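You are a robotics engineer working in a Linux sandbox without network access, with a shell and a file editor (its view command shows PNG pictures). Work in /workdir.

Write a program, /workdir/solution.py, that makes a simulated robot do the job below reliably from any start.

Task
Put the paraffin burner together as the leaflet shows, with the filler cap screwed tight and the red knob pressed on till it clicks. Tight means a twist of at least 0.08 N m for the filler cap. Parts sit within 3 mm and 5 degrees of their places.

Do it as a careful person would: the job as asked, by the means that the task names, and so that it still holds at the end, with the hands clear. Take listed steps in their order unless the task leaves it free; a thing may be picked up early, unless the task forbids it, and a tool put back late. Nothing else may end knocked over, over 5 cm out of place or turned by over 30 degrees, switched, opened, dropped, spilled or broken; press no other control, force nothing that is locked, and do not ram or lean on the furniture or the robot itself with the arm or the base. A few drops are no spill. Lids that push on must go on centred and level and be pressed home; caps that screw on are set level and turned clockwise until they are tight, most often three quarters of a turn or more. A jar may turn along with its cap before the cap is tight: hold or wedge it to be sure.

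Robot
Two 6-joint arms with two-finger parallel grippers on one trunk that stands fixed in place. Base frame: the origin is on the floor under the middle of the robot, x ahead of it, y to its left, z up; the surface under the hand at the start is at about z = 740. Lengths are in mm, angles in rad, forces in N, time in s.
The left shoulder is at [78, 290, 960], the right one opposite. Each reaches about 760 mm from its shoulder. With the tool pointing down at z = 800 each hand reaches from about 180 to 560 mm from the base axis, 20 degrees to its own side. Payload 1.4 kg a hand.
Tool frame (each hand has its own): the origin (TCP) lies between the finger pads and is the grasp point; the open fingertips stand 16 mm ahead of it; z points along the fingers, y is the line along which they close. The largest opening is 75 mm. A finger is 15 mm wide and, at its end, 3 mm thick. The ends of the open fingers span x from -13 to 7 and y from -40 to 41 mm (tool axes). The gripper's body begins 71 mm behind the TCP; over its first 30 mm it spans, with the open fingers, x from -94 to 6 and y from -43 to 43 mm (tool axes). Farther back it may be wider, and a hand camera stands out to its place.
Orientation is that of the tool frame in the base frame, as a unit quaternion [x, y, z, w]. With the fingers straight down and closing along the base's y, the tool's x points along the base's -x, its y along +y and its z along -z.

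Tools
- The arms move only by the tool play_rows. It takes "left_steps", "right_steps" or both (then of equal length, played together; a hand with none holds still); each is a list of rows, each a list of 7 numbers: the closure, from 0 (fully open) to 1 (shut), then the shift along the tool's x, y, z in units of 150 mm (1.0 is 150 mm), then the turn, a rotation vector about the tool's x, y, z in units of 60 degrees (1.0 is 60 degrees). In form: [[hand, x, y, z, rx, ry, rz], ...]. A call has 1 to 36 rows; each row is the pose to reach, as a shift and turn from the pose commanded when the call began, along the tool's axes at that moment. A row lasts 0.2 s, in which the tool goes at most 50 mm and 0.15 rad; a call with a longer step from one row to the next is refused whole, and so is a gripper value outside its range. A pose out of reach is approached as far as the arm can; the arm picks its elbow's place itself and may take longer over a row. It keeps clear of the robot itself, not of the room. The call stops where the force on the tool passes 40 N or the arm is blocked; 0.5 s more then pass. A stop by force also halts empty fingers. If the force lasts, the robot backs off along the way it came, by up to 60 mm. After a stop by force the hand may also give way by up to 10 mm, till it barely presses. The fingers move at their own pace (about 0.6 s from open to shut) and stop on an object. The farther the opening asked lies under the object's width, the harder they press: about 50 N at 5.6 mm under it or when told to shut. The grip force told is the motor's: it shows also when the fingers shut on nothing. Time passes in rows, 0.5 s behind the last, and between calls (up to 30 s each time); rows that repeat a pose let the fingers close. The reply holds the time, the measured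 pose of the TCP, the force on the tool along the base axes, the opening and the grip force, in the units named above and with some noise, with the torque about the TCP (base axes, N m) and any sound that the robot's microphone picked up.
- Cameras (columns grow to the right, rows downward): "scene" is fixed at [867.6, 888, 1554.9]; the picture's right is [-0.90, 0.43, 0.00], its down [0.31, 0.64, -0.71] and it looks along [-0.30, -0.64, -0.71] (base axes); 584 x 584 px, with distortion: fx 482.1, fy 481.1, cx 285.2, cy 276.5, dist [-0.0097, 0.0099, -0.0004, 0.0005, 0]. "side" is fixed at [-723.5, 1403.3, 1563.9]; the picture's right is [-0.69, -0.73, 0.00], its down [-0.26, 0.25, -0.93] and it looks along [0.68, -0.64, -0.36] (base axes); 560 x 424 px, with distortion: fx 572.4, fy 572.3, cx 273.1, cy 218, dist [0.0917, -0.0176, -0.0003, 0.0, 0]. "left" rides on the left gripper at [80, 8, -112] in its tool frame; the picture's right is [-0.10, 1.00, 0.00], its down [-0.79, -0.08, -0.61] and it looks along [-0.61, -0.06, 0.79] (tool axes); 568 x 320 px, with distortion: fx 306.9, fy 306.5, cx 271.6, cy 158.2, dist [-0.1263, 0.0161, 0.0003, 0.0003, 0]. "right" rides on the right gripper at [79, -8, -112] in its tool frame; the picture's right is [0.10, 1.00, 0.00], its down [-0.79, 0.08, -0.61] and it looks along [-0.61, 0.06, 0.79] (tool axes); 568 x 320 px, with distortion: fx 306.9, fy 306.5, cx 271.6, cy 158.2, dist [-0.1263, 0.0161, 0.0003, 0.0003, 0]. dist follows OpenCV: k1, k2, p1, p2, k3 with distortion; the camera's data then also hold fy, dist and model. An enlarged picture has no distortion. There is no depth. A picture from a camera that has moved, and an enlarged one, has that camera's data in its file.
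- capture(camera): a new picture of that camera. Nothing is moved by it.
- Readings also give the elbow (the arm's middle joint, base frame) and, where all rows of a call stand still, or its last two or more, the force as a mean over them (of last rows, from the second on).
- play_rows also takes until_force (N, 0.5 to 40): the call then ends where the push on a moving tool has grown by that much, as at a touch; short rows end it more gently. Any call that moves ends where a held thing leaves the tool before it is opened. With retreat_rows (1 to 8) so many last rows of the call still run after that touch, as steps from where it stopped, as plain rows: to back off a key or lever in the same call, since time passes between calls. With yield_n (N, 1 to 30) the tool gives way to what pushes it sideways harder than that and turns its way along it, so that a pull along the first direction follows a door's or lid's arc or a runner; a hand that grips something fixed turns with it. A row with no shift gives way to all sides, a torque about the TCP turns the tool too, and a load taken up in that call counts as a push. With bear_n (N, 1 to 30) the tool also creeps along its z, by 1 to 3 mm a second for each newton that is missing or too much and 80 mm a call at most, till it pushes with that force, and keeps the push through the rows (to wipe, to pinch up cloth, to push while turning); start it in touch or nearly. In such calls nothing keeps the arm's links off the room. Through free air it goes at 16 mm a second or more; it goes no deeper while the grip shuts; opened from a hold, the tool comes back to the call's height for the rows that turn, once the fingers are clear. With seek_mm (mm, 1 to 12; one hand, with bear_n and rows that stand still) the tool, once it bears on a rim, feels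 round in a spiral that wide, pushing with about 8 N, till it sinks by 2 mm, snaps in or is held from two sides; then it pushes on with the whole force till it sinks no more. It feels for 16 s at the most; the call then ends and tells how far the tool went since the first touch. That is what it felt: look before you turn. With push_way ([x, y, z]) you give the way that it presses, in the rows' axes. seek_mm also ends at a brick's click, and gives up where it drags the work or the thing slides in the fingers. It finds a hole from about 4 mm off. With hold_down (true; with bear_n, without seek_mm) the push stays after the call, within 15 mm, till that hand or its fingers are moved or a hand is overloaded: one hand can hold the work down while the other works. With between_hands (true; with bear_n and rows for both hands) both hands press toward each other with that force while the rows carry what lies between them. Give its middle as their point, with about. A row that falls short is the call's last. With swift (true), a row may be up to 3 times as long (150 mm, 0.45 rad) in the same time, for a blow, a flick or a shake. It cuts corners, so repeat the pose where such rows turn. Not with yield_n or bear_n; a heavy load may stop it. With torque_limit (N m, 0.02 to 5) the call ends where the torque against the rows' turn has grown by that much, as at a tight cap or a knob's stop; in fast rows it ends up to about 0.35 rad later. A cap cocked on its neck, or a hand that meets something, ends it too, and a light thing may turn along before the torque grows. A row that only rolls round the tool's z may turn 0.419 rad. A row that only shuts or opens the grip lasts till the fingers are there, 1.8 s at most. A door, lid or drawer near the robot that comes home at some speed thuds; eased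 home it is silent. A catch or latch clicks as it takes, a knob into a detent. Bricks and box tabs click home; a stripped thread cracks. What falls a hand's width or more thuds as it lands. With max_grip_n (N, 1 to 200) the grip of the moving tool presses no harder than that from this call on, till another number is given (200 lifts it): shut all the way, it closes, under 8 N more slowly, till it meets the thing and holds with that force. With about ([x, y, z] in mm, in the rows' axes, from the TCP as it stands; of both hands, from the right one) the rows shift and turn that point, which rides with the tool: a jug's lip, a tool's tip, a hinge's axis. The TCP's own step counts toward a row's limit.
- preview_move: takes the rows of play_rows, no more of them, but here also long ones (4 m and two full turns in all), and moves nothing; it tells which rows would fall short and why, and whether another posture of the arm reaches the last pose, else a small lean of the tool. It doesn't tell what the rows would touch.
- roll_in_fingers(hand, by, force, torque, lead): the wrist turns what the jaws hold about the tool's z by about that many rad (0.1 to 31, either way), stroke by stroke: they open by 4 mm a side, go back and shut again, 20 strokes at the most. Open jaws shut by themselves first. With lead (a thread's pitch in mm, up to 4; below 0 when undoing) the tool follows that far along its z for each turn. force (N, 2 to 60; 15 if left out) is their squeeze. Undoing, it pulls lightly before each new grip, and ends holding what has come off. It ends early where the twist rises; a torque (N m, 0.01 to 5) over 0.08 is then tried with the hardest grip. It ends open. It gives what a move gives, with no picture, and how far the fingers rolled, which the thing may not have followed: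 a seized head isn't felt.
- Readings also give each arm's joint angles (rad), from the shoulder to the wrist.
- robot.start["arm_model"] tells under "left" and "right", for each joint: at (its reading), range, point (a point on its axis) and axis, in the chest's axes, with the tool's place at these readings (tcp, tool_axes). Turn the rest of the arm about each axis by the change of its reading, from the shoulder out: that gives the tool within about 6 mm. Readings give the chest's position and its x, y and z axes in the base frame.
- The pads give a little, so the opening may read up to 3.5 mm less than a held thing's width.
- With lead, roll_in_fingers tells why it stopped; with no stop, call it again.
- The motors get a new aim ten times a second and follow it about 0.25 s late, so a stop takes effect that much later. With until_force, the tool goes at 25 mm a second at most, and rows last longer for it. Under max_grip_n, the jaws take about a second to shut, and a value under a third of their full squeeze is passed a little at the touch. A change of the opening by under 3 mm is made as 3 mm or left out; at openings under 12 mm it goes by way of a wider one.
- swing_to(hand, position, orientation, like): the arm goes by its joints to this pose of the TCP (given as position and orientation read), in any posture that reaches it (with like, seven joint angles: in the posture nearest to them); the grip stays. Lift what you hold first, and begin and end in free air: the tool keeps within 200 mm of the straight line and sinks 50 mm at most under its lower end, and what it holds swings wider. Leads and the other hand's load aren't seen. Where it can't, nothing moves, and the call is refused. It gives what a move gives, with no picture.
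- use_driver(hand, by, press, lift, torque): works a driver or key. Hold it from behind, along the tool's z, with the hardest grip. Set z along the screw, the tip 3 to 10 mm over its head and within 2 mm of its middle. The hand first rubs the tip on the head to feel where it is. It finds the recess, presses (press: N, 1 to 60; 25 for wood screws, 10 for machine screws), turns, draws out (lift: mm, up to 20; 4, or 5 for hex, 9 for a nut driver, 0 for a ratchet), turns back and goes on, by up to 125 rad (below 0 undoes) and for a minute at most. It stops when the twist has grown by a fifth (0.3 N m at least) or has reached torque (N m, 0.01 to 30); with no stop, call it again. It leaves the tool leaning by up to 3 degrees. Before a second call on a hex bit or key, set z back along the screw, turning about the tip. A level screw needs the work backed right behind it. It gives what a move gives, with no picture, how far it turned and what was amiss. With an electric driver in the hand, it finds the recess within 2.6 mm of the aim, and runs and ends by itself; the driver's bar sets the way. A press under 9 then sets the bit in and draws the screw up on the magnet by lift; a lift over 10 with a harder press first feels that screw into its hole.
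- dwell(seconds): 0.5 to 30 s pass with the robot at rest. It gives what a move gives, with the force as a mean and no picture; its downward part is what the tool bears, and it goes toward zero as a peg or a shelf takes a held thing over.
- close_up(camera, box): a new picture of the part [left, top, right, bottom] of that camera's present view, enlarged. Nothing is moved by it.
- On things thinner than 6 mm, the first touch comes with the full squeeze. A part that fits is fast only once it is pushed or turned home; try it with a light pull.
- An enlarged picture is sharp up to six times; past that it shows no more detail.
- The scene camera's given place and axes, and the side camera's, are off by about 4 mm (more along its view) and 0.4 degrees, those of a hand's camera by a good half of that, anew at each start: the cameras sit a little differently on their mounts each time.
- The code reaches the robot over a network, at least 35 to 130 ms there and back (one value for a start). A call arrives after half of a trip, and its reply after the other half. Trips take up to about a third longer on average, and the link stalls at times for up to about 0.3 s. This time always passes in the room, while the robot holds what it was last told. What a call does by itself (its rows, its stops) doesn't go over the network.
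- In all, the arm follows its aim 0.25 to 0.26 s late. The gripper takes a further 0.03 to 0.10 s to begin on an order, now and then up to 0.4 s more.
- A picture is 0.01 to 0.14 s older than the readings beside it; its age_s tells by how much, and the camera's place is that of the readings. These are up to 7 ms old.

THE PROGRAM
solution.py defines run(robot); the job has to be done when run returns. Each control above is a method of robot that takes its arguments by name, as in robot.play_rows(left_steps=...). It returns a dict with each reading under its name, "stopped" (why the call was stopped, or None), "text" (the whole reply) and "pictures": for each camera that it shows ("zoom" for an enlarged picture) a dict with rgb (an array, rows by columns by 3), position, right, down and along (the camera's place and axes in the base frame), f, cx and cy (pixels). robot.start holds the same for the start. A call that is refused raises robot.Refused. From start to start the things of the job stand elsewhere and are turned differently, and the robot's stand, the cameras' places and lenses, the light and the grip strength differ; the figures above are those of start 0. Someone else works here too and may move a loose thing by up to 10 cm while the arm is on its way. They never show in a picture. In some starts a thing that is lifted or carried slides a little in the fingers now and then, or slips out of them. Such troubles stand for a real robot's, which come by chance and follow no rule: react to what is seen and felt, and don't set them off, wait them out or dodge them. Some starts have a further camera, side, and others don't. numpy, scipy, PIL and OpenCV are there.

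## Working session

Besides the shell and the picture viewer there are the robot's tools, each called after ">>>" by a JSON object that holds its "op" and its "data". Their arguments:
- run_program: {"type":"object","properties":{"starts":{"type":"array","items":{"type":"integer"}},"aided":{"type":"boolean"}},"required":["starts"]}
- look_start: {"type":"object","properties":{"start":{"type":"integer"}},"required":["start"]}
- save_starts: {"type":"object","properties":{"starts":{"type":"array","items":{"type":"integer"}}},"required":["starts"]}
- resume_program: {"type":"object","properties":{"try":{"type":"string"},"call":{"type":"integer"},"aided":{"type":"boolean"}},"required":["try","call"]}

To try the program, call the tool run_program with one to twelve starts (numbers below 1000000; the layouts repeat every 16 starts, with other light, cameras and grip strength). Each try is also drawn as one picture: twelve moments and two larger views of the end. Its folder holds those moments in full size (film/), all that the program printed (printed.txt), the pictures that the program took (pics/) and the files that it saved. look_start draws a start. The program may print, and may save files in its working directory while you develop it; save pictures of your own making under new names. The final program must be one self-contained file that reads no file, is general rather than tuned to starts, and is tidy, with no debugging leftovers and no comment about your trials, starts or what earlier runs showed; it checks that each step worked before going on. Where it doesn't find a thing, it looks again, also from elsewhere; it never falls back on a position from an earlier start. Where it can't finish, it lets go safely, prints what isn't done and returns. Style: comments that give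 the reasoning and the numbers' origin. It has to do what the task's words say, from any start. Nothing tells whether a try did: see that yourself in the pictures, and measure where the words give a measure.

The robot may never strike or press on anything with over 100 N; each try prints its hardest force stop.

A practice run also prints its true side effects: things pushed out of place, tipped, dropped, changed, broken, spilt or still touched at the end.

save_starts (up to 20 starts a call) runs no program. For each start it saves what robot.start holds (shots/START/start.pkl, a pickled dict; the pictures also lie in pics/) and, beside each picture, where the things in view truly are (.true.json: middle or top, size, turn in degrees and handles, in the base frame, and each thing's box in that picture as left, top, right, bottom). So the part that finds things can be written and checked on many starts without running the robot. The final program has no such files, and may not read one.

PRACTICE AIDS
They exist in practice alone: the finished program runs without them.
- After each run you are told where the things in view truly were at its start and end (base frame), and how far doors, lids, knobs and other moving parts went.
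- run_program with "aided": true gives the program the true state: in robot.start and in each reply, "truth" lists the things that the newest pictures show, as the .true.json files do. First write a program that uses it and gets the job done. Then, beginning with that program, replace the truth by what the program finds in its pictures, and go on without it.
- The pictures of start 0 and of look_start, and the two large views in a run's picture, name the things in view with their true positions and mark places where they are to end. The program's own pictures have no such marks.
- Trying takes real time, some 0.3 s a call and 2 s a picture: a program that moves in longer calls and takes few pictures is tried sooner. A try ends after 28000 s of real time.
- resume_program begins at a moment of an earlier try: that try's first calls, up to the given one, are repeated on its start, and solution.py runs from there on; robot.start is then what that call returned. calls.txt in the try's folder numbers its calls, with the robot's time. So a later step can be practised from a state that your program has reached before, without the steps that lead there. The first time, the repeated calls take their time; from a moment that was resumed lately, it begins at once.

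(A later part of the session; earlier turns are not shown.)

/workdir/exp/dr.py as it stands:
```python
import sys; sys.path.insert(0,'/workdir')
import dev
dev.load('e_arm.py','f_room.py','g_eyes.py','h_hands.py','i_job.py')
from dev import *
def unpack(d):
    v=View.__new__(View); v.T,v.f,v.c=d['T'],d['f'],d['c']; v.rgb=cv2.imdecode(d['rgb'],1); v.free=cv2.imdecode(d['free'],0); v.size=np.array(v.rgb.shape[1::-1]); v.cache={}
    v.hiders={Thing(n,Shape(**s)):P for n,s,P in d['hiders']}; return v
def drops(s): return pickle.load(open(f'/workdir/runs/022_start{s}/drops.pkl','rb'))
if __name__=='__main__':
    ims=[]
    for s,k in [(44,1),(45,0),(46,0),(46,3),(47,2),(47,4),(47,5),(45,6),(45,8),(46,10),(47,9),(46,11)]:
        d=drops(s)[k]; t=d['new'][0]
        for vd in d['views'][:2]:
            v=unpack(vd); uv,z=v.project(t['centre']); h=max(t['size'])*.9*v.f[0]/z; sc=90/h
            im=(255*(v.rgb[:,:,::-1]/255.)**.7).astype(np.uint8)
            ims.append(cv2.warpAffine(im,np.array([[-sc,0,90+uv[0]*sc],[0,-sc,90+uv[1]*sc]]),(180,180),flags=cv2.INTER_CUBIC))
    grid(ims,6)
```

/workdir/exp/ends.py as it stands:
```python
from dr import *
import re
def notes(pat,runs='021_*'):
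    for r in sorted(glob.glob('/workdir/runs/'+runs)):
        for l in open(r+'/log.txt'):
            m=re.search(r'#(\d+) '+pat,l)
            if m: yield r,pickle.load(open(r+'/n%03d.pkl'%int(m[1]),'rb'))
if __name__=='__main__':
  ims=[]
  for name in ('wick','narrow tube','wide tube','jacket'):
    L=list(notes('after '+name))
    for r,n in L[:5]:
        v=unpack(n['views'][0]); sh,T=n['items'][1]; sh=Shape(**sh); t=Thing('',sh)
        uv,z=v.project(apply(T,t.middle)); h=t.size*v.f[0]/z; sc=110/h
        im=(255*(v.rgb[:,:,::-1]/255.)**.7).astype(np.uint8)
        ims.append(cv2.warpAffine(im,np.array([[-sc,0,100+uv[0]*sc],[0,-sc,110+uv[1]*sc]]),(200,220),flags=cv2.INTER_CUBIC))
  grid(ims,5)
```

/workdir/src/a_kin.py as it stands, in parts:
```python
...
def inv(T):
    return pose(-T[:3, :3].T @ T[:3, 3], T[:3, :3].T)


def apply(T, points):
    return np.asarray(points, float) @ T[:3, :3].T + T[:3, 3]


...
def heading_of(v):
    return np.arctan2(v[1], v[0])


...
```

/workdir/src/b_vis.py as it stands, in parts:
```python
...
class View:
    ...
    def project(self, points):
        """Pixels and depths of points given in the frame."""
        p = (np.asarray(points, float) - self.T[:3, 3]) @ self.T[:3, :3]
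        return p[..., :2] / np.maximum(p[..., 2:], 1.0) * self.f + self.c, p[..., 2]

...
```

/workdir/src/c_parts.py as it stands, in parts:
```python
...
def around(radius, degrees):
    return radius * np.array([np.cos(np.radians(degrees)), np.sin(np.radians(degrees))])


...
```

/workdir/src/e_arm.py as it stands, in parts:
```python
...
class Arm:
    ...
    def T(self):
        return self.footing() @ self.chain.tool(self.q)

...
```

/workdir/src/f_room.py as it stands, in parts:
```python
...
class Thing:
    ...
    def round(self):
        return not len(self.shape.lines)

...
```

View /workdir/v/a.png

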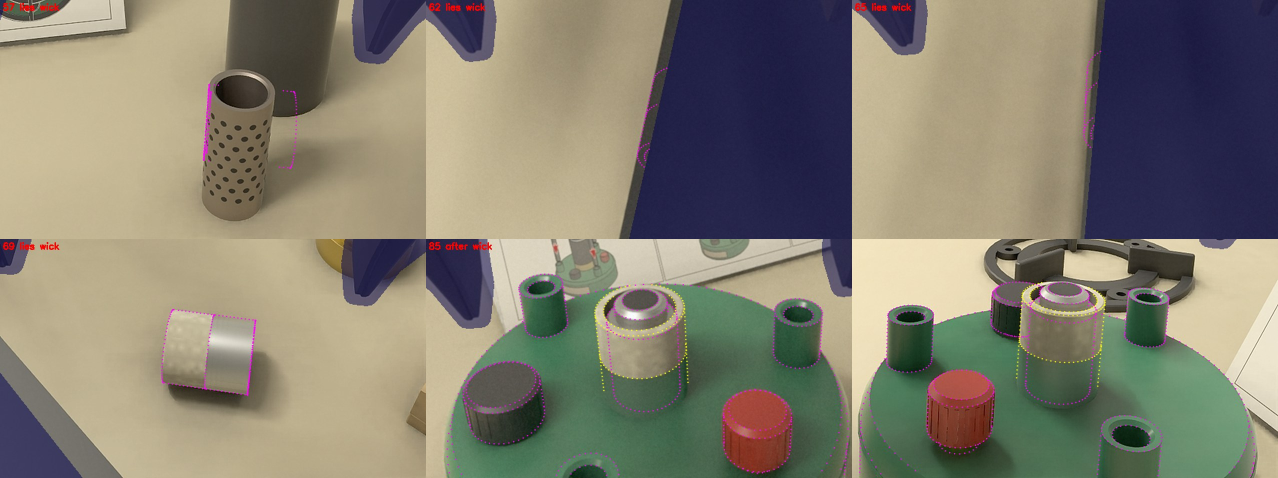

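```bash
cd /workdir && cat > exp/mottle.py <<'EOF'
from ends import *
def mottle(view, T):
    eye = apply(inv(T), view.T[:3, 3])
    grid = [[(*around(19, np.degrees(heading_of(eye)) + a), z) for a in range(-50, 51, 4)] for z in np.r_[3:20:2, 25:42:2]]
    uv, depth = view.project(apply(T, grid))
    image = cv2.GaussianBlur(np.log(view.rgb.mean(2, dtype=np.float32) + 10), (0, 0), SIG * view.f[0] / depth.mean())
    metal, cloth = np.median(np.abs(np.diff(cv2.remap(image, uv.astype(np.float32), None, cv2.INTER_LINEAR).reshape(2, 9, -1), ORD, 1)), (1, 2))
    return (cloth - metal) / (cloth + metal + 1e-6)
N=[(r,n) for r,n in notes('(see|lies) wick','02[1356]_*') if n['rest'][0]>.4 and (n['tag'][0]=='l' or n['rest'][4]>=20)]
V=[(r,n,unpack(n['views'][0])) for r,n in N]
for SIG in (.4,.7,1.0):
  for ORD in (1,2):
    m=np.array([mottle(v,n['items'][0][1]) for r,n,v in V if n['tag'][0]=='s'])
    print(SIG,ORD,len(m),np.percentile(m,[0,5,25,50,100]).round(2),[(r[-3:],round(float(mottle(v,n['items'][0][1])),2)) for r,n,v in V if n['tag'][0]=='l' and n['rest'][2]<4])
EOF
cd exp; OMP_NUM_THREADS=1 python3 mottle.py
```

```text
0.4 1 85 [-0.48 -0.06  0.21  0.28  0.59] [('t60', -0.37), ('t61', 0.22), ('t62', -0.21), ('t63', 0.67), ('144', -0.47), ('146', 0.26)]
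0.4 2 85 [-0.73 -0.02  0.23  0.32  0.64] [('t60', -0.4), ('t61', 0.24), ('t62', -0.3), ('t63', 0.34), ('144', -0.74), ('146', 0.19)]
0.7 1 85 [-0.68 -0.35  0.32  0.4   0.74] [('t60', -0.45), ('t61', 0.31), ('t62', -0.37), ('t63', 0.75), ('144', -0.44), ('146', 0.43)]
0.7 2 85 [-0.76 -0.    0.3   0.39  0.69] [('t60', -0.53), ('t61', 0.36), ('t62', -0.28), ('t63', 0.57), ('144', -0.76), ('146', 0.29)]
1.0 1 85 [-0.64 -0.17  0.31  0.42  0.75] [('t60', -0.41), ('t61', 0.35), ('t62', -0.29), ('t63', 0.71), ('144', -0.33), ('146', 0.44)]
1.0 2 85 [-0.57  0.13  0.3   0.37  0.72] [('t60', -0.56), ('t61', 0.47), ('t62', -0.25), ('t63', 0.67), ('144', -0.79), ('146', 0.39)]
```

```bash
cd /workdir && ls && wc src/*.py && cat mk.sh && cat exp/dbg.py && grep -n "say(\|note(\|DBG\|truth_rel\|rel(" src/*.py | head -100
```

```text
at.py
dev.py
exp
ins.py
layouts.pkl
lg.sh
mk.sh
pics
rep.py
runs
sheet.py
shots
show.py
solution.py
src
src_bak1
src_bak2
src_bak3
src_bak4
src_bak5
src_v1
src_v2
src_v3
start0
tr.sh
tw.py
v
   154    681   4783 src/a_kin.py
   379   2859  20500 src/b_vis.py
    70    728   4725 src/c_parts.py
    72    582   4090 src/d_cal.py
   246   1805  13445 src/e_arm.py
   264   1731  13097 src/f_room.py
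   295   2463  19675 src/g_eyes.py
   285   2337  17197 src/h_hands.py
   302   2082  17230 src/i_job.py
  2067  15268 114742 total
#!/bin/sh
# usage: mk.sh extra files...   (library first)
cd /workdir
cat src/*.py "$@" > solution.py
python3 -m py_compile solution.py && rm -rf __pycache__


# ---- dev only
import pickle, time
np.set_printoptions(precision=2, suppress=True, linewidth=200)
LOG = open('log.txt', 'w')
DBG = dict(n=0, t0=time.time(), robot=None, notes=[])
def say(*a):
    print('[%5.0f|%4.0f %4.0f]' % (DBG.get('time', 0), time.time() - DBG['t0'], time.process_time()), *[np.round(x, 2) if isinstance(x, (float, np.floating)) else x for x in a], flush=True, file=LOG)
def note(tag, views, items, *rest):
    DBG['n'] += 1
    say('#%d' % DBG['n'], tag, *rest)
    ims = []
    for view in views:
        im = (255 * (view.rgb[:, :, ::-1] / 255.) ** .7).astype(np.uint8)
        im[view.free == 0] = im[view.free == 0] // 2 + np.array([40, 0, 0], np.uint8)
        im = cv2.resize(im, None, fx=1.5, fy=1.5, interpolation=cv2.INTER_CUBIC)
        saved = view.hiders
        for k, (shape, T) in enumerate(items):
            view.hiders = {t: P for t, P in saved.items() if t.shape is not shape}
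            for u, v in (view.edges(shape, T, 2.0)[1] + .5) * 1.5 - .5:
                cv2.circle(im, (int(round(u * 4)), int(round(v * 4))), 3, [(255, 0, 255), (0, 255, 255), (255, 255, 0)][k % 3], -1, cv2.LINE_AA, 2)
        view.hiders = saved
        ims.append(im[::-1, ::-1] if im.shape[0] < im.shape[1] else im)
    im = np.ascontiguousarray(np.hstack(ims))
    cv2.putText(im, '%d %s' % (DBG['n'], tag), (5, 20), 0, .6, (0, 0, 255), 2)
    cv2.imwrite('n%03d.jpg' % DBG['n'], im, [cv2.IMWRITE_JPEG_QUALITY, 88])
    rec = dict(tag=tag, items=[(vars(s), T) for s, T in items], rest=rest,
               views=[dict(T=v.T, q=getattr(v, 'readings', None), arm=getattr(getattr(v, 'arm', None), 'name', None), f=v.f, c=v.c, rgb=cv2.imencode('.png', v.rgb)[1], free=cv2.imencode('.png', v.free)[1], hiders=[(t.name, vars(t.shape), P) for t, P in v.hiders.items()]) for v in views])
    pickle.dump(rec, open('n%03d.pkl' % DBG['n'], 'wb'))
_read = Arm.read
def _logged(self, reply):
    _read(self, reply)
    DBG['time'] = reply['time']
    if time.time() - DBG['t0'] > 14000 and not DBG.get('over'):
        DBG['over'] = True
        raise SystemExit('dev time limit')
    if 'truth' in reply: DBG['truth'] = reply['truth']
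    extra = [l for l in reply['text'].split('\n') if l and not l.startswith(('left_', 'right_', 'time', 'chest', 'left joints', 'right joints'))]
    if extra and reply['time'] > 0: say('  REPLY', self.name, extra)
Arm.read = _logged
NAMES = {'knob': 'wick knob', 'filler cap': 'filler cap', 'wick': 'burner wick', 'collar': 'burner collar', 'narrow tube': 'narrow flame tube', 'wide tube': 'wide flame tube', 'jacket': 'burner jacket', 'spreader': 'flame spreader', 'leg': 'burner leg', 'pot stand': 'pot stand', 'tank': 'paraffin burner tank', 'leg holder': 'leg holder'}
def tpose(t): return pose([t["centre"][0], t["centre"][1], t["foot_top_z"][0]], yawed(np.radians(t["yaw"] + (30 if "tank" in t["name"] or "stand" in t["name"] else 0))))
def from_truth(job, truth):
    left = list(truth)
    for thing in job.room.things:
        for t in left:
            if t['name'] == NAMES.get(thing.name):
                thing.T = tpose(t); left.remove(t); break
def truth_now(robot):
    r = robot.capture(camera='scene')
    return r.get('truth', [])
def truth_rel(robot, part):
    if 'truth' not in robot.start: return None
    tr = truth_now(robot); K = [tpose(t) for t in tr if 'tank' in t['name']]
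    if not K: return None
    c = [(apply(inv(K[0]), [t['centre'][0], t['centre'][1], t['foot_top_z'][0]]) - part.seat, t.get('tilt')) for t in tr if t['name'] == NAMES[part.name]]
    return min(c, key=lambda p: np.linalg.norm(p[0]), default=None), 'tank', K[0][:2, 3], round(np.degrees(heading_of(K[0][:, 0])))

_run = run
def run(robot):
    import cProfile, pstats, resource
    prof = cProfile.Profile()
    try:
        prof.runcall(_run, robot) if PROFILE else _run(robot)
    finally:
        say('END rss', resource.getrusage(resource.RUSAGE_SELF).ru_maxrss // 1024)
        pickle.dump(DBG.get('sightings'), open('sightings.pkl', 'wb'))
        if PROFILE: prof.dump_stats('prof.out')
PROFILE = False
src/e_arm.py:204:            say('      settle', miss, 'lag', self.lag * 1000)
src/g_eyes.py:127:            note("spot tank", [view], [(TANK, fit.T)], fit.support, fit.count)
src/g_eyes.py:138:            note("cal", [view], [(TANK, fit.T)], fit.support, fit.count)
src/g_eyes.py:148:        DBG.setdefault('sightings', []).append((arm.name, arm.readings, arm.seat, inv(view.T) @ fit.T, fit.cov))
src/g_eyes.py:150:        say("tank", self.tank.T[:3, 3], heading_of(self.tank.T[:, 0]), self.calibration.places, self.calibration.cost)
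src/g_eyes.py:188:            note("hidden " + thing.name, [view], [(whole.shape, T)])
src/g_eyes.py:191:        note("see " + thing.name, [view], [(whole.shape, fit.T)], fit.support, fit.count, thing.unlike([view], fit.T), fit.T[:3, 3] - T[:3, 3], reach)
src/g_eyes.py:206:        note("lies " + part.name, views, [(part.shape, best.T)], best.support, np.degrees(lean_of(best.T)), part.unlike(views, best.T), np.array([f.support for f in fits]), [f.count for f in fits])
src/g_eyes.py:215:        for each in fits: note("ends " + part.name, views, [(part.shape, each[1 % len(each)].T)], np.array([f.support for f in each]), np.array(scores))
src/g_eyes.py:242:        say("leaflet", [(round(s, 2), round(f.support, 2), f.T[:2, 3].round()) for s, f in fits])
src/g_eyes.py:245:            note("leaflet", sorted(self.album, key=lambda v: -len(v.edges(LEAFLET, fit.T, 6.0)[0]))[:2], [(LEAFLET, fit.T)])
src/g_eyes.py:260:            say("guess", thing.name, score, point[:2], np.degrees(lean_of(T)))
src/h_hands.py:107:        say("plan", part.name, cost, way[0].name, np.degrees(pitch_of(inv(way[1]))), 'direct' if cost == direct else 'relay', "takes", takes.min(), "mounts", mounts.min(), 'direct', direct)
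src/h_hands.py:158:            say("grasp miss", twist_between(G, arm.T) * [1, 1, 1, 57, 57, 57])
src/h_hands.py:168:            say("width", arm.width, arm.reply[arm.name + "_grasp_force"], twist_between(G, arm.T) * [1, 1, 1, 57, 57, 57])
src/h_hands.py:217:            say('    at', rel[:3, 3], 'tilt', np.degrees(rel[:2, 2]), 'push', self.PUSHES[stuck], 'F', arm.force, 'dq', arm.lag * 1000, 'w', arm.width)
src/h_hands.py:250:            say("set down at", S[:2, 3], cost, dearest, np.degrees([np.arctan2(-S[2, 0], S[2, 2]), pitch_of(S @ inv(arm.hold)), wrap(facing(S @ inv(arm.hold)) - arm.bearing(S[:3, 3]))]).round())
src/h_hands.py:283:        note("load " + part.name, views, [(part.shape, own.T)], own.support, own.count, far.support, twist_between(P, own.T) * [1, 1, 1, 57, 57, 57])
src/i_job.py:23:        DBG['anchor'] = DBG.get('anchor', [])[-3:] + [fit.support, fit.count * (-1 if scant else 1), apply(fit.T, pivot) - apply(self.tank.T, pivot)]
src/i_job.py:25:            note("no tank", views, [(self.tank.shape, fit.T)], *DBG['anchor'][-3:])
src/i_job.py:55:        note('sight ' + part.name, views, [(self.tank.shape, self.tank.T), (part.shape, fit.T)], *DBG['anchor'], '| part', fit.support, fit.count, 'dhold', twist_between(arm.hold, inv(tool) @ fit.T) * [1, 1, 1, 57, 57, 57])
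src/i_job.py:56:        say('    off', rel[:3, 3] - pivot, 'tilt', np.degrees(rel[:2, 2]), 'sd', np.sqrt(np.diag(fit.cov)) * [1, 1, 1, 57, 57, 57] if fit.count else None)
src/i_job.py:89:                    say('    press', push, (inv(S) @ error @ arm.T @ arm.hold)[:3, 3], arm.force)
src/i_job.py:153:        say("screw", arm.name, np.degrees(pitch_of(poses[0])), len(poses))
src/i_job.py:173:            say('  turn', len(twists), arm.T[:3, 3] - G[:3, 3], 'M', arm.reply[arm.name + '_moment'], 'F', arm.force, 'dq', arm.lag * 1000, 'w', arm.width)
src/i_job.py:178:                say('     tank turned', now and np.degrees(heading_of((now.error @ inv(start.error))[:, 0])), DBG['anchor'][-3:])
src/i_job.py:211:        if views: note('after ' + part.name, views, [(self.tank.shape, self.tank.T), (part.shape, fit.T)], fit.support, fit.count, rel[:3, 3], np.degrees(rel[:2, 2]), *DBG['anchor'])
src/i_job.py:212:        say('TRUTH', truth_rel(self.robot, part))
src/i_job.py:277:                    say("TROUBLE", part.name, trouble)
```

```bash
cd /workdir && cat src/g_eyes.py
```

```text
# ---------------------------------------------------------------- looking

def spins(step, span=np.pi):
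    return [pose(R=yawed(a)) for a in np.arange(-int(span / step), int(span / step) + 1) * step]


def make_parts():
    """The parts in the leaflet's order."""
    return [Part("knob", KNOB, (-0.55, 0.88, 0.05), (*SPINDLE, 61), 72.3, (0, 0, 11.5, 25.8), (0, 0, 8.5, 25.8)),
            Part("filler cap", CAP, (-0.8, -0.05, 0.15), (*NECK, 57), 69, (0, 0, 11, 31.6), (0, 0, 8, 31.6)),
            Part("wick", WICK, (-0.25, 0, 0), (0, 0, 55), 94, (0, 0, 30, 38)),
            Part("collar", COLLAR, (-0.72, 0.11, -0.5), (0, 0, 55), 99, (0, 0, 13, 59.6)),
            Part("narrow tube", NARROW, (-0.65, 0.06, 0), (0, 0, 95), 103, (0, 0, 48, 29.4)),
            Part("wide tube", WIDE, (-0.35, 0, 0.02), (0, 0, 83), 91, (0, 0, 62, 50.8)),
            Part("jacket", JACKET, (-1.1, -0.02, 0.09), (0, 0, 77), 163, (0, 0, 62, 59.6)),
            Part("spreader", SPREADER, (-0.55, 0.03, 0.08), (0, 0, 151), 161, (0, 0, 23.5, 14), (0, 0, 11, 40)),
            *[Part("leg", LEG, (-0.2, 0, 0), (*socket, 55), 79, (0, 0, 106, 12.8)) for socket in SOCKETS],
            Part("pot stand", STAND, (-1.08, -0.03, 0.11), (0, 0, 180), 193, (48, 0, 15, 5.3))]


class Lookout:
    """Both arms with what they know of the table: travelling and looking."""
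    # Where each hand looks for things, as heading (outward) and distance from its base; the later laps only if need be.
    LAPS = [{"left": [(-0.6, 400), (0.1, 400), (0.8, 400)], "right": [(-0.65, 400), (-0.1, 400)]},
            {"left": [(1.5, 420), (1.5, 150), (0.7, 200), (-0.2, 200)], "right": [(-0.5, 240), (-0.1, 600), (-0.6, 640)]},
            {"left": [(-0.6, 650), (0.0, 650), (0.6, 620), (2.1, 330)], "right": [(0.1, 300), (-1.0, 450)]}]
    TANK_SUPPORT = 0.28       # 0.32 to 0.6 of its edges fit where it is, up to 0.22 elsewhere
    SUPPORT = 0.32            # for the other things, 0.4 to 0.8 and up to 0.25

    def __init__(self, robot):
        self.robot, self.calibration = robot, Calibration()
        self.arms = [Arm(robot, name, self.calibration) for name in ("left", "right")]
        self.tank, self.leaflet, self.parts = Thing("tank", TANK), Thing("leaflet", LEAFLET), make_parts()
        self.holder = Thing("leg holder", HOLDER, (-0.2, 0.1, -0.13))
        self.legs = [part for part in self.parts if part.shape is LEG]
        for leg, slot in zip(self.legs, SLOTS):
            leg.slot, leg.missing = slot, False       # they are found with their holder
        self.room = Room(self.arms, [self.tank, self.leaflet, self.holder] + self.parts)
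        self.album = []       # wide views of the table, for a search

    def look(self, arm, points=None, border=8.0, sought=()):
        """A view from a hand, with both hands masked and all things but those sought known to hide what is behind them."""
        view, other = arm.picture(points, border), self.room.other(arm)
        joints, ball = other.chain.skeleton(other.q)[1], 40 * unit(lattice(1.8, 1) + 1e-6)
        for corners in [*TRUNK.boxes()] + [np.vstack([a + ball, b + ball]) for a, b in zip(joints, joints[1:])]:
            view.mask(corners)
        for each in self.arms:
            for hull in hand_hulls(each.width)[:-2 if each is arm else None]:
                view.mask(apply(each.T, hull), 2.0 if each is arm else 3.0)
            if each.load and each.load not in sought:
                view.hiders[each.load] = each.T @ each.hold
        view.hiders.update({thing: thing.T for thing in self.room.things if thing.T is not None and thing not in sought})
        if len(sought) == 1 and sought[0] in self.legs and sought[0].missing:
            view.blank()      # any straight edge could pass for a lying leg's
        return view

    def park(self, arm, room_left=lambda q: 99):
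        """Out of the way, high by its own shoulder: ahead of it, or as far to its side as leaves the other arm room."""
        headings = arm.chain.side * np.array([0.1, 0.5, 0.9, 1.3])
        places = [pose(arm.chain.base + yawed(h) @ [out, 0, up], tool_axes(h, pitch))
                  for h in headings for out, up, pitch in ((235, 65, 0.15), (215, 130, 0.4))]
        places = [T for T in places if self.room.gaps(arm, [arm.joints(T)], arm.body()).min() > self.room.CLEARANCE]
        places.sort(key=lambda T: -min(room_left(arm.joints(T)), 70))
        return any(self.travel(arm, T, polite=False) for T in places[:3])

    def travel(self, arm, goal, opening=None, polite=True):
        """Go to a pose by a free way; the other arm makes room if need be. False if there is no way."""
        if arm.margin(goal) < 0.01:
            return False
        other, q = self.room.other(arm), arm.joints(goal)
        body = arm.body() if opening is None else np.vstack([arm.body(), arm.body(opening)])

        def room_left(other_q):
            return self.room.gaps(arm, [q], body, other_q=other_q)[-1, 0]
        # The last try goes at half the speed, and so can pass things at half the distance.
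        for apart, pace in ((40, 1.0), (10, 1.0), (10, 0.5)) if polite else ((10, 1.0),):
            arm.sync()
            way = self.room.route(arm, goal, body, pace * self.room.CLEARANCE) if room_left(other.q) > apart else None
            if way:
                arm.opening = arm.opening if opening is None else opening
                if arm.play(arm.steps(way, 30 * pace)):
                    return True
                if arm.stop != "out of reach":
                    raise Trouble("the %s arm was stopped on its way: %s" % (arm.name, arm.stop))
            if apart > 10 and not other.load:
                self.park(other, room_left)
        return False

    def face(self, arm, point, swing, pitch, distance, skip=()):
        """Bring a hand's camera to see a point, as nearly as can be at this swing, pitch and distance."""
        choices = np.stack(np.meshgrid(np.arange(-6, 7) * 0.2, np.arange(-2, 8) * 0.15, np.arange(150, 700, 35)), -1).reshape(-1, 3)
        cost = np.linalg.norm((choices - [swing, pitch, distance]) / [0.5, 0.3, 90], axis=1)
        body, lens, tries = arm.body(), arm.mount()[:3, 3], 0
        for s, p, d in choices[np.argsort(cost)]:
            R = tool_axes(arm.bearing(point) + s, p)
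            # 24 degrees off the tool's axis is the middle of what the fingers leave free.
            T = pose(point - R @ (lens + d * np.array([-np.sin(0.42), 0, np.cos(0.42)])), R)
            if (arm.margin(T) > 0.08 and arm.joints(T)[2] > BENT and self.room.gaps(arm, [arm.joints(T)], body).min() > 30
                    and self.room.in_sight(arm, apply(T, lens), point, skip)):
                tries += 1
                if self.travel(arm, T, None if arm.load else OPEN, polite=False):
                    return True
                if tries > 4:
                    break
        return False

    def face_table(self, arm, heading, distance):
        point = np.r_[arm.chain.base[:2] + distance * yawed(heading * arm.chain.side)[:2, 0], TABLE + 20]
        return self.face(arm, point, 0, 0.15, 450, self.room.things)

    def spot_tank(self, arm, centre, reach):
        """Seek the tank within reach mm of centre, with no trust in the calibration; a view of it and its fit there.

        Its creases are faint and the pot stand's rings look much like them, so its green outline is sought first.
        """
        heights = [pose(z * UP) for z in (-40, -20, 0, 20, 40)]
        found = sweep([self.look(arm, sought=self.room.things).green()], TANK_ROUGH, np.r_[centre[:2], TABLE], reach, 3.0, heights)
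        for _, T in best_apart(found, 120, 2):
            view = self.look(arm, apply(T, Thing("", TANK).corners), 25, self.room.things)
            green, away = view.green(), T[:3, 3] - view.T[:3, 3]
            variants = [pose(s * away, rot(w)) for s in (-0.1, 0, 0.1) for w in lattice([0.09, 0.09, 0], 0.05)]
            T = locate([green], TANK_ROUGH, pose(T[:3, 3]), 24, spread(20, 4, 0.01), variants, 3.0, 4).T
            tilts = [about(55 * UP, rot(w)) for w in lattice([0.05, 0.05, 0], 0.05)]
            fit = locate([view], self.tank.shape, T, 6, spread(20, 4, 10), [a @ b for a in tilts for b in spins(0.07)], 3.0, 4)
            note("spot tank", [view], [(TANK, fit.T)], fit.support, fit.count)
            if fit.support > self.TANK_SUPPORT and fit.count > 150:
                return view, fit
        return None, None

    def sight_tank(self, arm):
        """Measure the tank from where a hand is, for the calibration; also where it has been moved to."""
        known, fit = self.tank.T is not None, None
        if known and self.calibration.count(arm):
            view = self.look(arm, self.tank.outline(self.tank.T), 30, [self.tank])
            fit = locate([view], self.tank.shape, self.tank.T, 27, spread(30, 5, 10), spins(0.05, 0.06), 3.0)
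            note("cal", [view], [(TANK, fit.T)], fit.support, fit.count)
        if not (fit and fit.support > self.TANK_SUPPORT and fit.count > 150):
            view, fit = self.spot_tank(arm, *((self.tank.T[:3, 3], 220) if known else (arm.T[:3, 3], 650)))
        if fit:
            # The sockets look the same from three sides; only neck and spindle tell these apart.
            fit = max((refine([view], self.tank.shape, fit.T @ V, fit.T @ V, spread(20, 4, 10)) for V in spins(2 * np.pi / 3)),
                      key=lambda each: (each.support - 0.3) * each.count)
        if not (fit and self.calibration.update(arm, inv(view.T) @ fit.T, fit.cov)):
            return False
        self.tank.T, self.tank.missing = self.calibration.tank(), False
        DBG.setdefault('sightings', []).append((arm.name, arm.readings, arm.seat, inv(view.T) @ fit.T, fit.cov))
        self.room.claim(self.tank.outline(self.tank.T))
        say("tank", self.tank.T[:3, 3], heading_of(self.tank.T[:, 0]), self.calibration.places, self.calibration.cost)
        return True

    def calibrate(self):
        """Each hand sees the tank from several sides; that gives its joints' offsets."""
        self.room.floor = TABLE + 150     # over the legs, the tallest parts, for as long as nothing is known
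        if not any(self.sight_tank(arm) for arm in self.arms):
            places = [(arm, place) for lap in self.LAPS for arm in self.arms for place in lap[arm.name]]
            if not any(self.face_table(arm, *place) and self.sight_tank(arm) for arm, place in places):
                raise Trouble("the tank is nowhere to be seen")
        for arm in self.arms:
            for view in ((0, 0.3, 290), (0.8, 0.2, 290), (0, 0.75, 380), (-0.8, 0.2, 290), (0, -0.1, 260)):
                if self.face(arm, apply(self.tank.T, [0, 0, 60]), *view, [self.tank]) and self.sight_tank(arm):
                    self.album.append(self.look(arm))
            self.park(arm)

    @staticmethod
    def match(view, thing, T, reach, turn, either_end=False):
        """The best fit of a thing that rests on the table within reach mm and turn rad of T."""
        lean, grain = lean_of(T), np.clip(reach / 15, 0.8, 1.5)
        axes, pivot, eye = rot([0, -lean, 0]), thing.middle * bool(lean), apply(inv(T), view.T[:3, 3])
        free = thing.round and abs(T[2, 2]) > 0.9       # a turn wouldn't show
        turns = [about(pivot, axes @ V[:3, :3] @ axes.T) for V in spins(grain / min(thing.size, 50), 0 if free else turn)]
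        # With the elbow nearly straight, the hand can be 12 mm nearer or farther than it reads.
        variants = [pose(eye * nearer) @ V for nearer, _, _ in lattice([max(12 / np.linalg.norm(eye), 0.03), 0, 0], 0.025) for V in turns]
        if either_end:
            variants += [V @ pose(R=yawed(np.pi)) for V in variants]
        tilt = [0.3, 3.0] if lean and not free else 1.0 if thing.shape is LEG else 0.3
        cov = spread([reach, reach, 5.0], tilt, 0.01 if free else 20 + 57 * turn, pivot, axes)
        fit = locate([view], thing.shape, T, [reach, reach, 0], cov, variants, grain, 5, axes)
        return fit if fit.count >= 30 else Fit(T)

    def measure(self, arm, thing, T, reach, turn=0.06, hidden=None):
        """A thing's pose within reach mm and turn rad of T; None if it isn't there, hidden if that place can't be seen."""
        inside = [leg for leg in self.legs if thing is self.holder and leg.slot is not None]
        whole = Thing(thing.name, sum((LEG.at(*leg.slot) for leg in inside), thing.shape))
        view = self.look(arm, whole.outline(T), reach + 4, [thing] + inside)
        if len(view.edges(whole.shape, T, 2.0)[0]) < 45:
            note("hidden " + thing.name, [view], [(whole.shape, T)])
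            return hidden
        fit = self.match(view, whole, T, reach, turn, 0 < len(inside) < 3)
        note("see " + thing.name, [view], [(whole.shape, fit.T)], fit.support, fit.count, thing.unlike([view], fit.T), fit.T[:3, 3] - T[:3, 3], reach)
        if fit.support < self.SUPPORT * thing.crisp:
            return None
        return fit.T if thing.shape is LEG and not lean_of(T) else level(fit.T)

    def how_it_lies(self, arm, part, point):
        """The pose of a part that may have tumbled, near a point that the hand faces; None if it isn't there.

        Its outline is much the same end for end, so that is settled by two more looks from the sides.
        """
        ground = pose([*point[:2], self.calibration.table])
        views = [self.look(arm, [point], part.size + 25, [part])]
        fits = [self.match(views[0], part, ground @ V @ part.rest(lean), 25, np.pi / 5) for lean in part.leans
                for V in spins(2 * np.pi / 5, np.pi * (0 < lean < 3))]
        best = max(fits, key=lambda fit: fit.support * self.room.vacant(part, level(fit.T)))
        note("lies " + part.name, views, [(part.shape, best.T)], best.support, np.degrees(lean_of(best.T)), part.unlike(views, best.T), np.array([f.support for f in fits]), [f.count for f in fits])
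        if best.support < self.SUPPORT or part.shape is LEG and part.unlike(views, best.T) > 1.5:
            return None
        views += [self.look(arm, part.outline(best.T), 12, [part]) for swing in (1.0, -1.0)
                  if self.face(arm, apply(best.T, part.middle), swing, 0.4, 220 + part.size)]
        poses = [level(best.T), level(best.T) @ about(part.middle, rot([0, np.pi, 0]))]
        poses = [T for T in poses if np.abs(part.leans - abs(lean_of(T))).min() < 0.3]
        fits = [[self.match(view, part, T, 5, 0.06) for view in views] for T in poses]
        scores = [np.mean([fit.support for fit in each]) for each in fits]
        for each in fits: note("ends " + part.name, views, [(part.shape, each[1 % len(each)].T)], np.array([f.support for f in each]), np.array(scores))
        return poses[np.argmax(scores)] if max(scores, default=0) > self.SUPPORT else None

    def found(self, thing, T):
        thing.T = raised(T, self.calibration.table + thing.rest(lean_of(T))[2, 3] - T[2, 3])
        thing.missing, thing.fallen = False, bool(lean_of(T))
        self.room.claim(thing.outline(T))
        for leg in self.legs:
            if thing is self.holder and leg.slot is not None:
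                leg.T = thing.T @ pose(leg.slot)

    def brush_up(self):
        """Bring the album up to date with the calibration and with what is known to stand in front of what."""
        for view in self.album:
            view.T, view.cache = view.arm.camera(view.readings), {}
            view.hiders.update({thing: thing.T for thing in self.room.things if thing.T is not None})
            if self.leaflet.T is not None:
                view.mask(apply(self.leaflet.T, PAGE), 3.0)

    def find_leaflet(self):
        """It faces the robot from behind the tank; it is only sought so as not to be knocked over."""
        centre = self.tank.T[:3, 3]
        variants = [pose(R=yawed(heading_of(centre) - np.pi / 2)) @ V for V in spins(0.08, 0.9)]
        found = [guess for guess in best_apart(sweep(self.album, LEAFLET, centre, 500, 8.0, variants), 100, 20)
                 if self.room.vacant(self.leaflet, guess[1])]
        fits = [(score, refine(self.album, LEAFLET, T, T, spread([15, 15, 1], 0.1, 4), (12, 8, 5, 3, 2), 6.0)) for score, T in found[:4]]
        score, fit = max(fits, key=lambda pair: pair[0] + pair[1].support, default=(0, Fit(None)))
        say("leaflet", [(round(s, 2), round(f.support, 2), f.T[:2, 3].round()) for s, f in fits])
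        if score + fit.support > 0.5:
            self.leaflet.T, self.leaflet.missing = level(fit.T), False
            note("leaflet", sorted(self.album, key=lambda v: -len(v.edges(LEAFLET, fit.T, 6.0)[0]))[:2], [(LEAFLET, fit.T)])

    def find(self, thing, centre, reach):
        """Seek a thing in the album, by its edges and its colour; make sure of it from close by."""
        ways = [V @ thing.rest(lean) for lean in thing.leans for V in spins(min(6 / thing.size, 0.5), np.pi * (0 < lean < 3))]
        shape, grain, variants = {STAND: (STAND_RINGS, 4.0, ways), HOLDER: (HOLDER, 5.0, spins(0.2, 1.5))}.get(
            thing.shape, (thing.shape, 3.0, ways))
        for view in self.album if thing in self.legs else ():
            view.blank()
        found = sweep(self.album, shape, np.r_[centre[:2], self.calibration.table], reach, grain, variants)
        found = [(score - 0.06 * thing.unlike(self.album, T), T) for score, T in best_apart(found, 8 * grain, 100, thing.middle)
                 if self.room.vacant(thing, T)]
        for score, T in best_apart(found, *((60, 7) if thing in self.legs else (30, 4)), thing.middle):
            point = apply(T, thing.middle)
            arms = sorted(self.arms, key=lambda arm: np.linalg.norm(point - arm.chain.base) + 1000 * bool(arm.load))
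            say("guess", thing.name, score, point[:2], np.degrees(lean_of(T)))
            for arm in arms:
                if self.face(arm, point, 0, 0.3, 300 + thing.size):
                    T = (self.how_it_lies(arm, thing, point) if len(thing.leans) > 1 else
                         self.measure(arm, thing, T, 30, 0.3 if thing is self.holder else np.pi / 3))
                    if T is not None and self.room.vacant(thing, T):
                        return self.found(thing, T)
                    break

    def search(self):
        """Find all that is missing: round where it last was, then all over the table."""
        order = sorted([self.holder] + self.parts, key=lambda thing: -thing.size)     # small ones may pass for bits of large ones
        self.room.floor = self.calibration.table + 150
        for thing in order:
            if thing.missing and thing.last is not None:
                for arm in self.arms:
                    for swing in (-0.6, 0, 0.6) if np.linalg.norm(thing.last - arm.chain.base) < 850 else ():
                        if self.face(arm, thing.last, swing, 0.2, 420, self.room.things):
                            self.album.append(self.look(arm))
                    self.park(arm)
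                self.brush_up()
                self.find(thing, thing.last, 260)      # what falls can bounce that far
            thing.last = None
        for lap in self.LAPS:
            if any(thing.missing for thing in order):
                for arm in self.arms:
                    self.album += [self.look(arm) for place in lap[arm.name] if self.face_table(arm, *place)]
                    self.park(arm)
                if self.leaflet.missing:
                    self.brush_up()
                    self.find_leaflet()
                for thing in order:
                    if thing.missing:
                        self.brush_up()
                        self.find(thing, [350, 150], 750)
        self.room.floor, self.album = self.calibration.table, []
```

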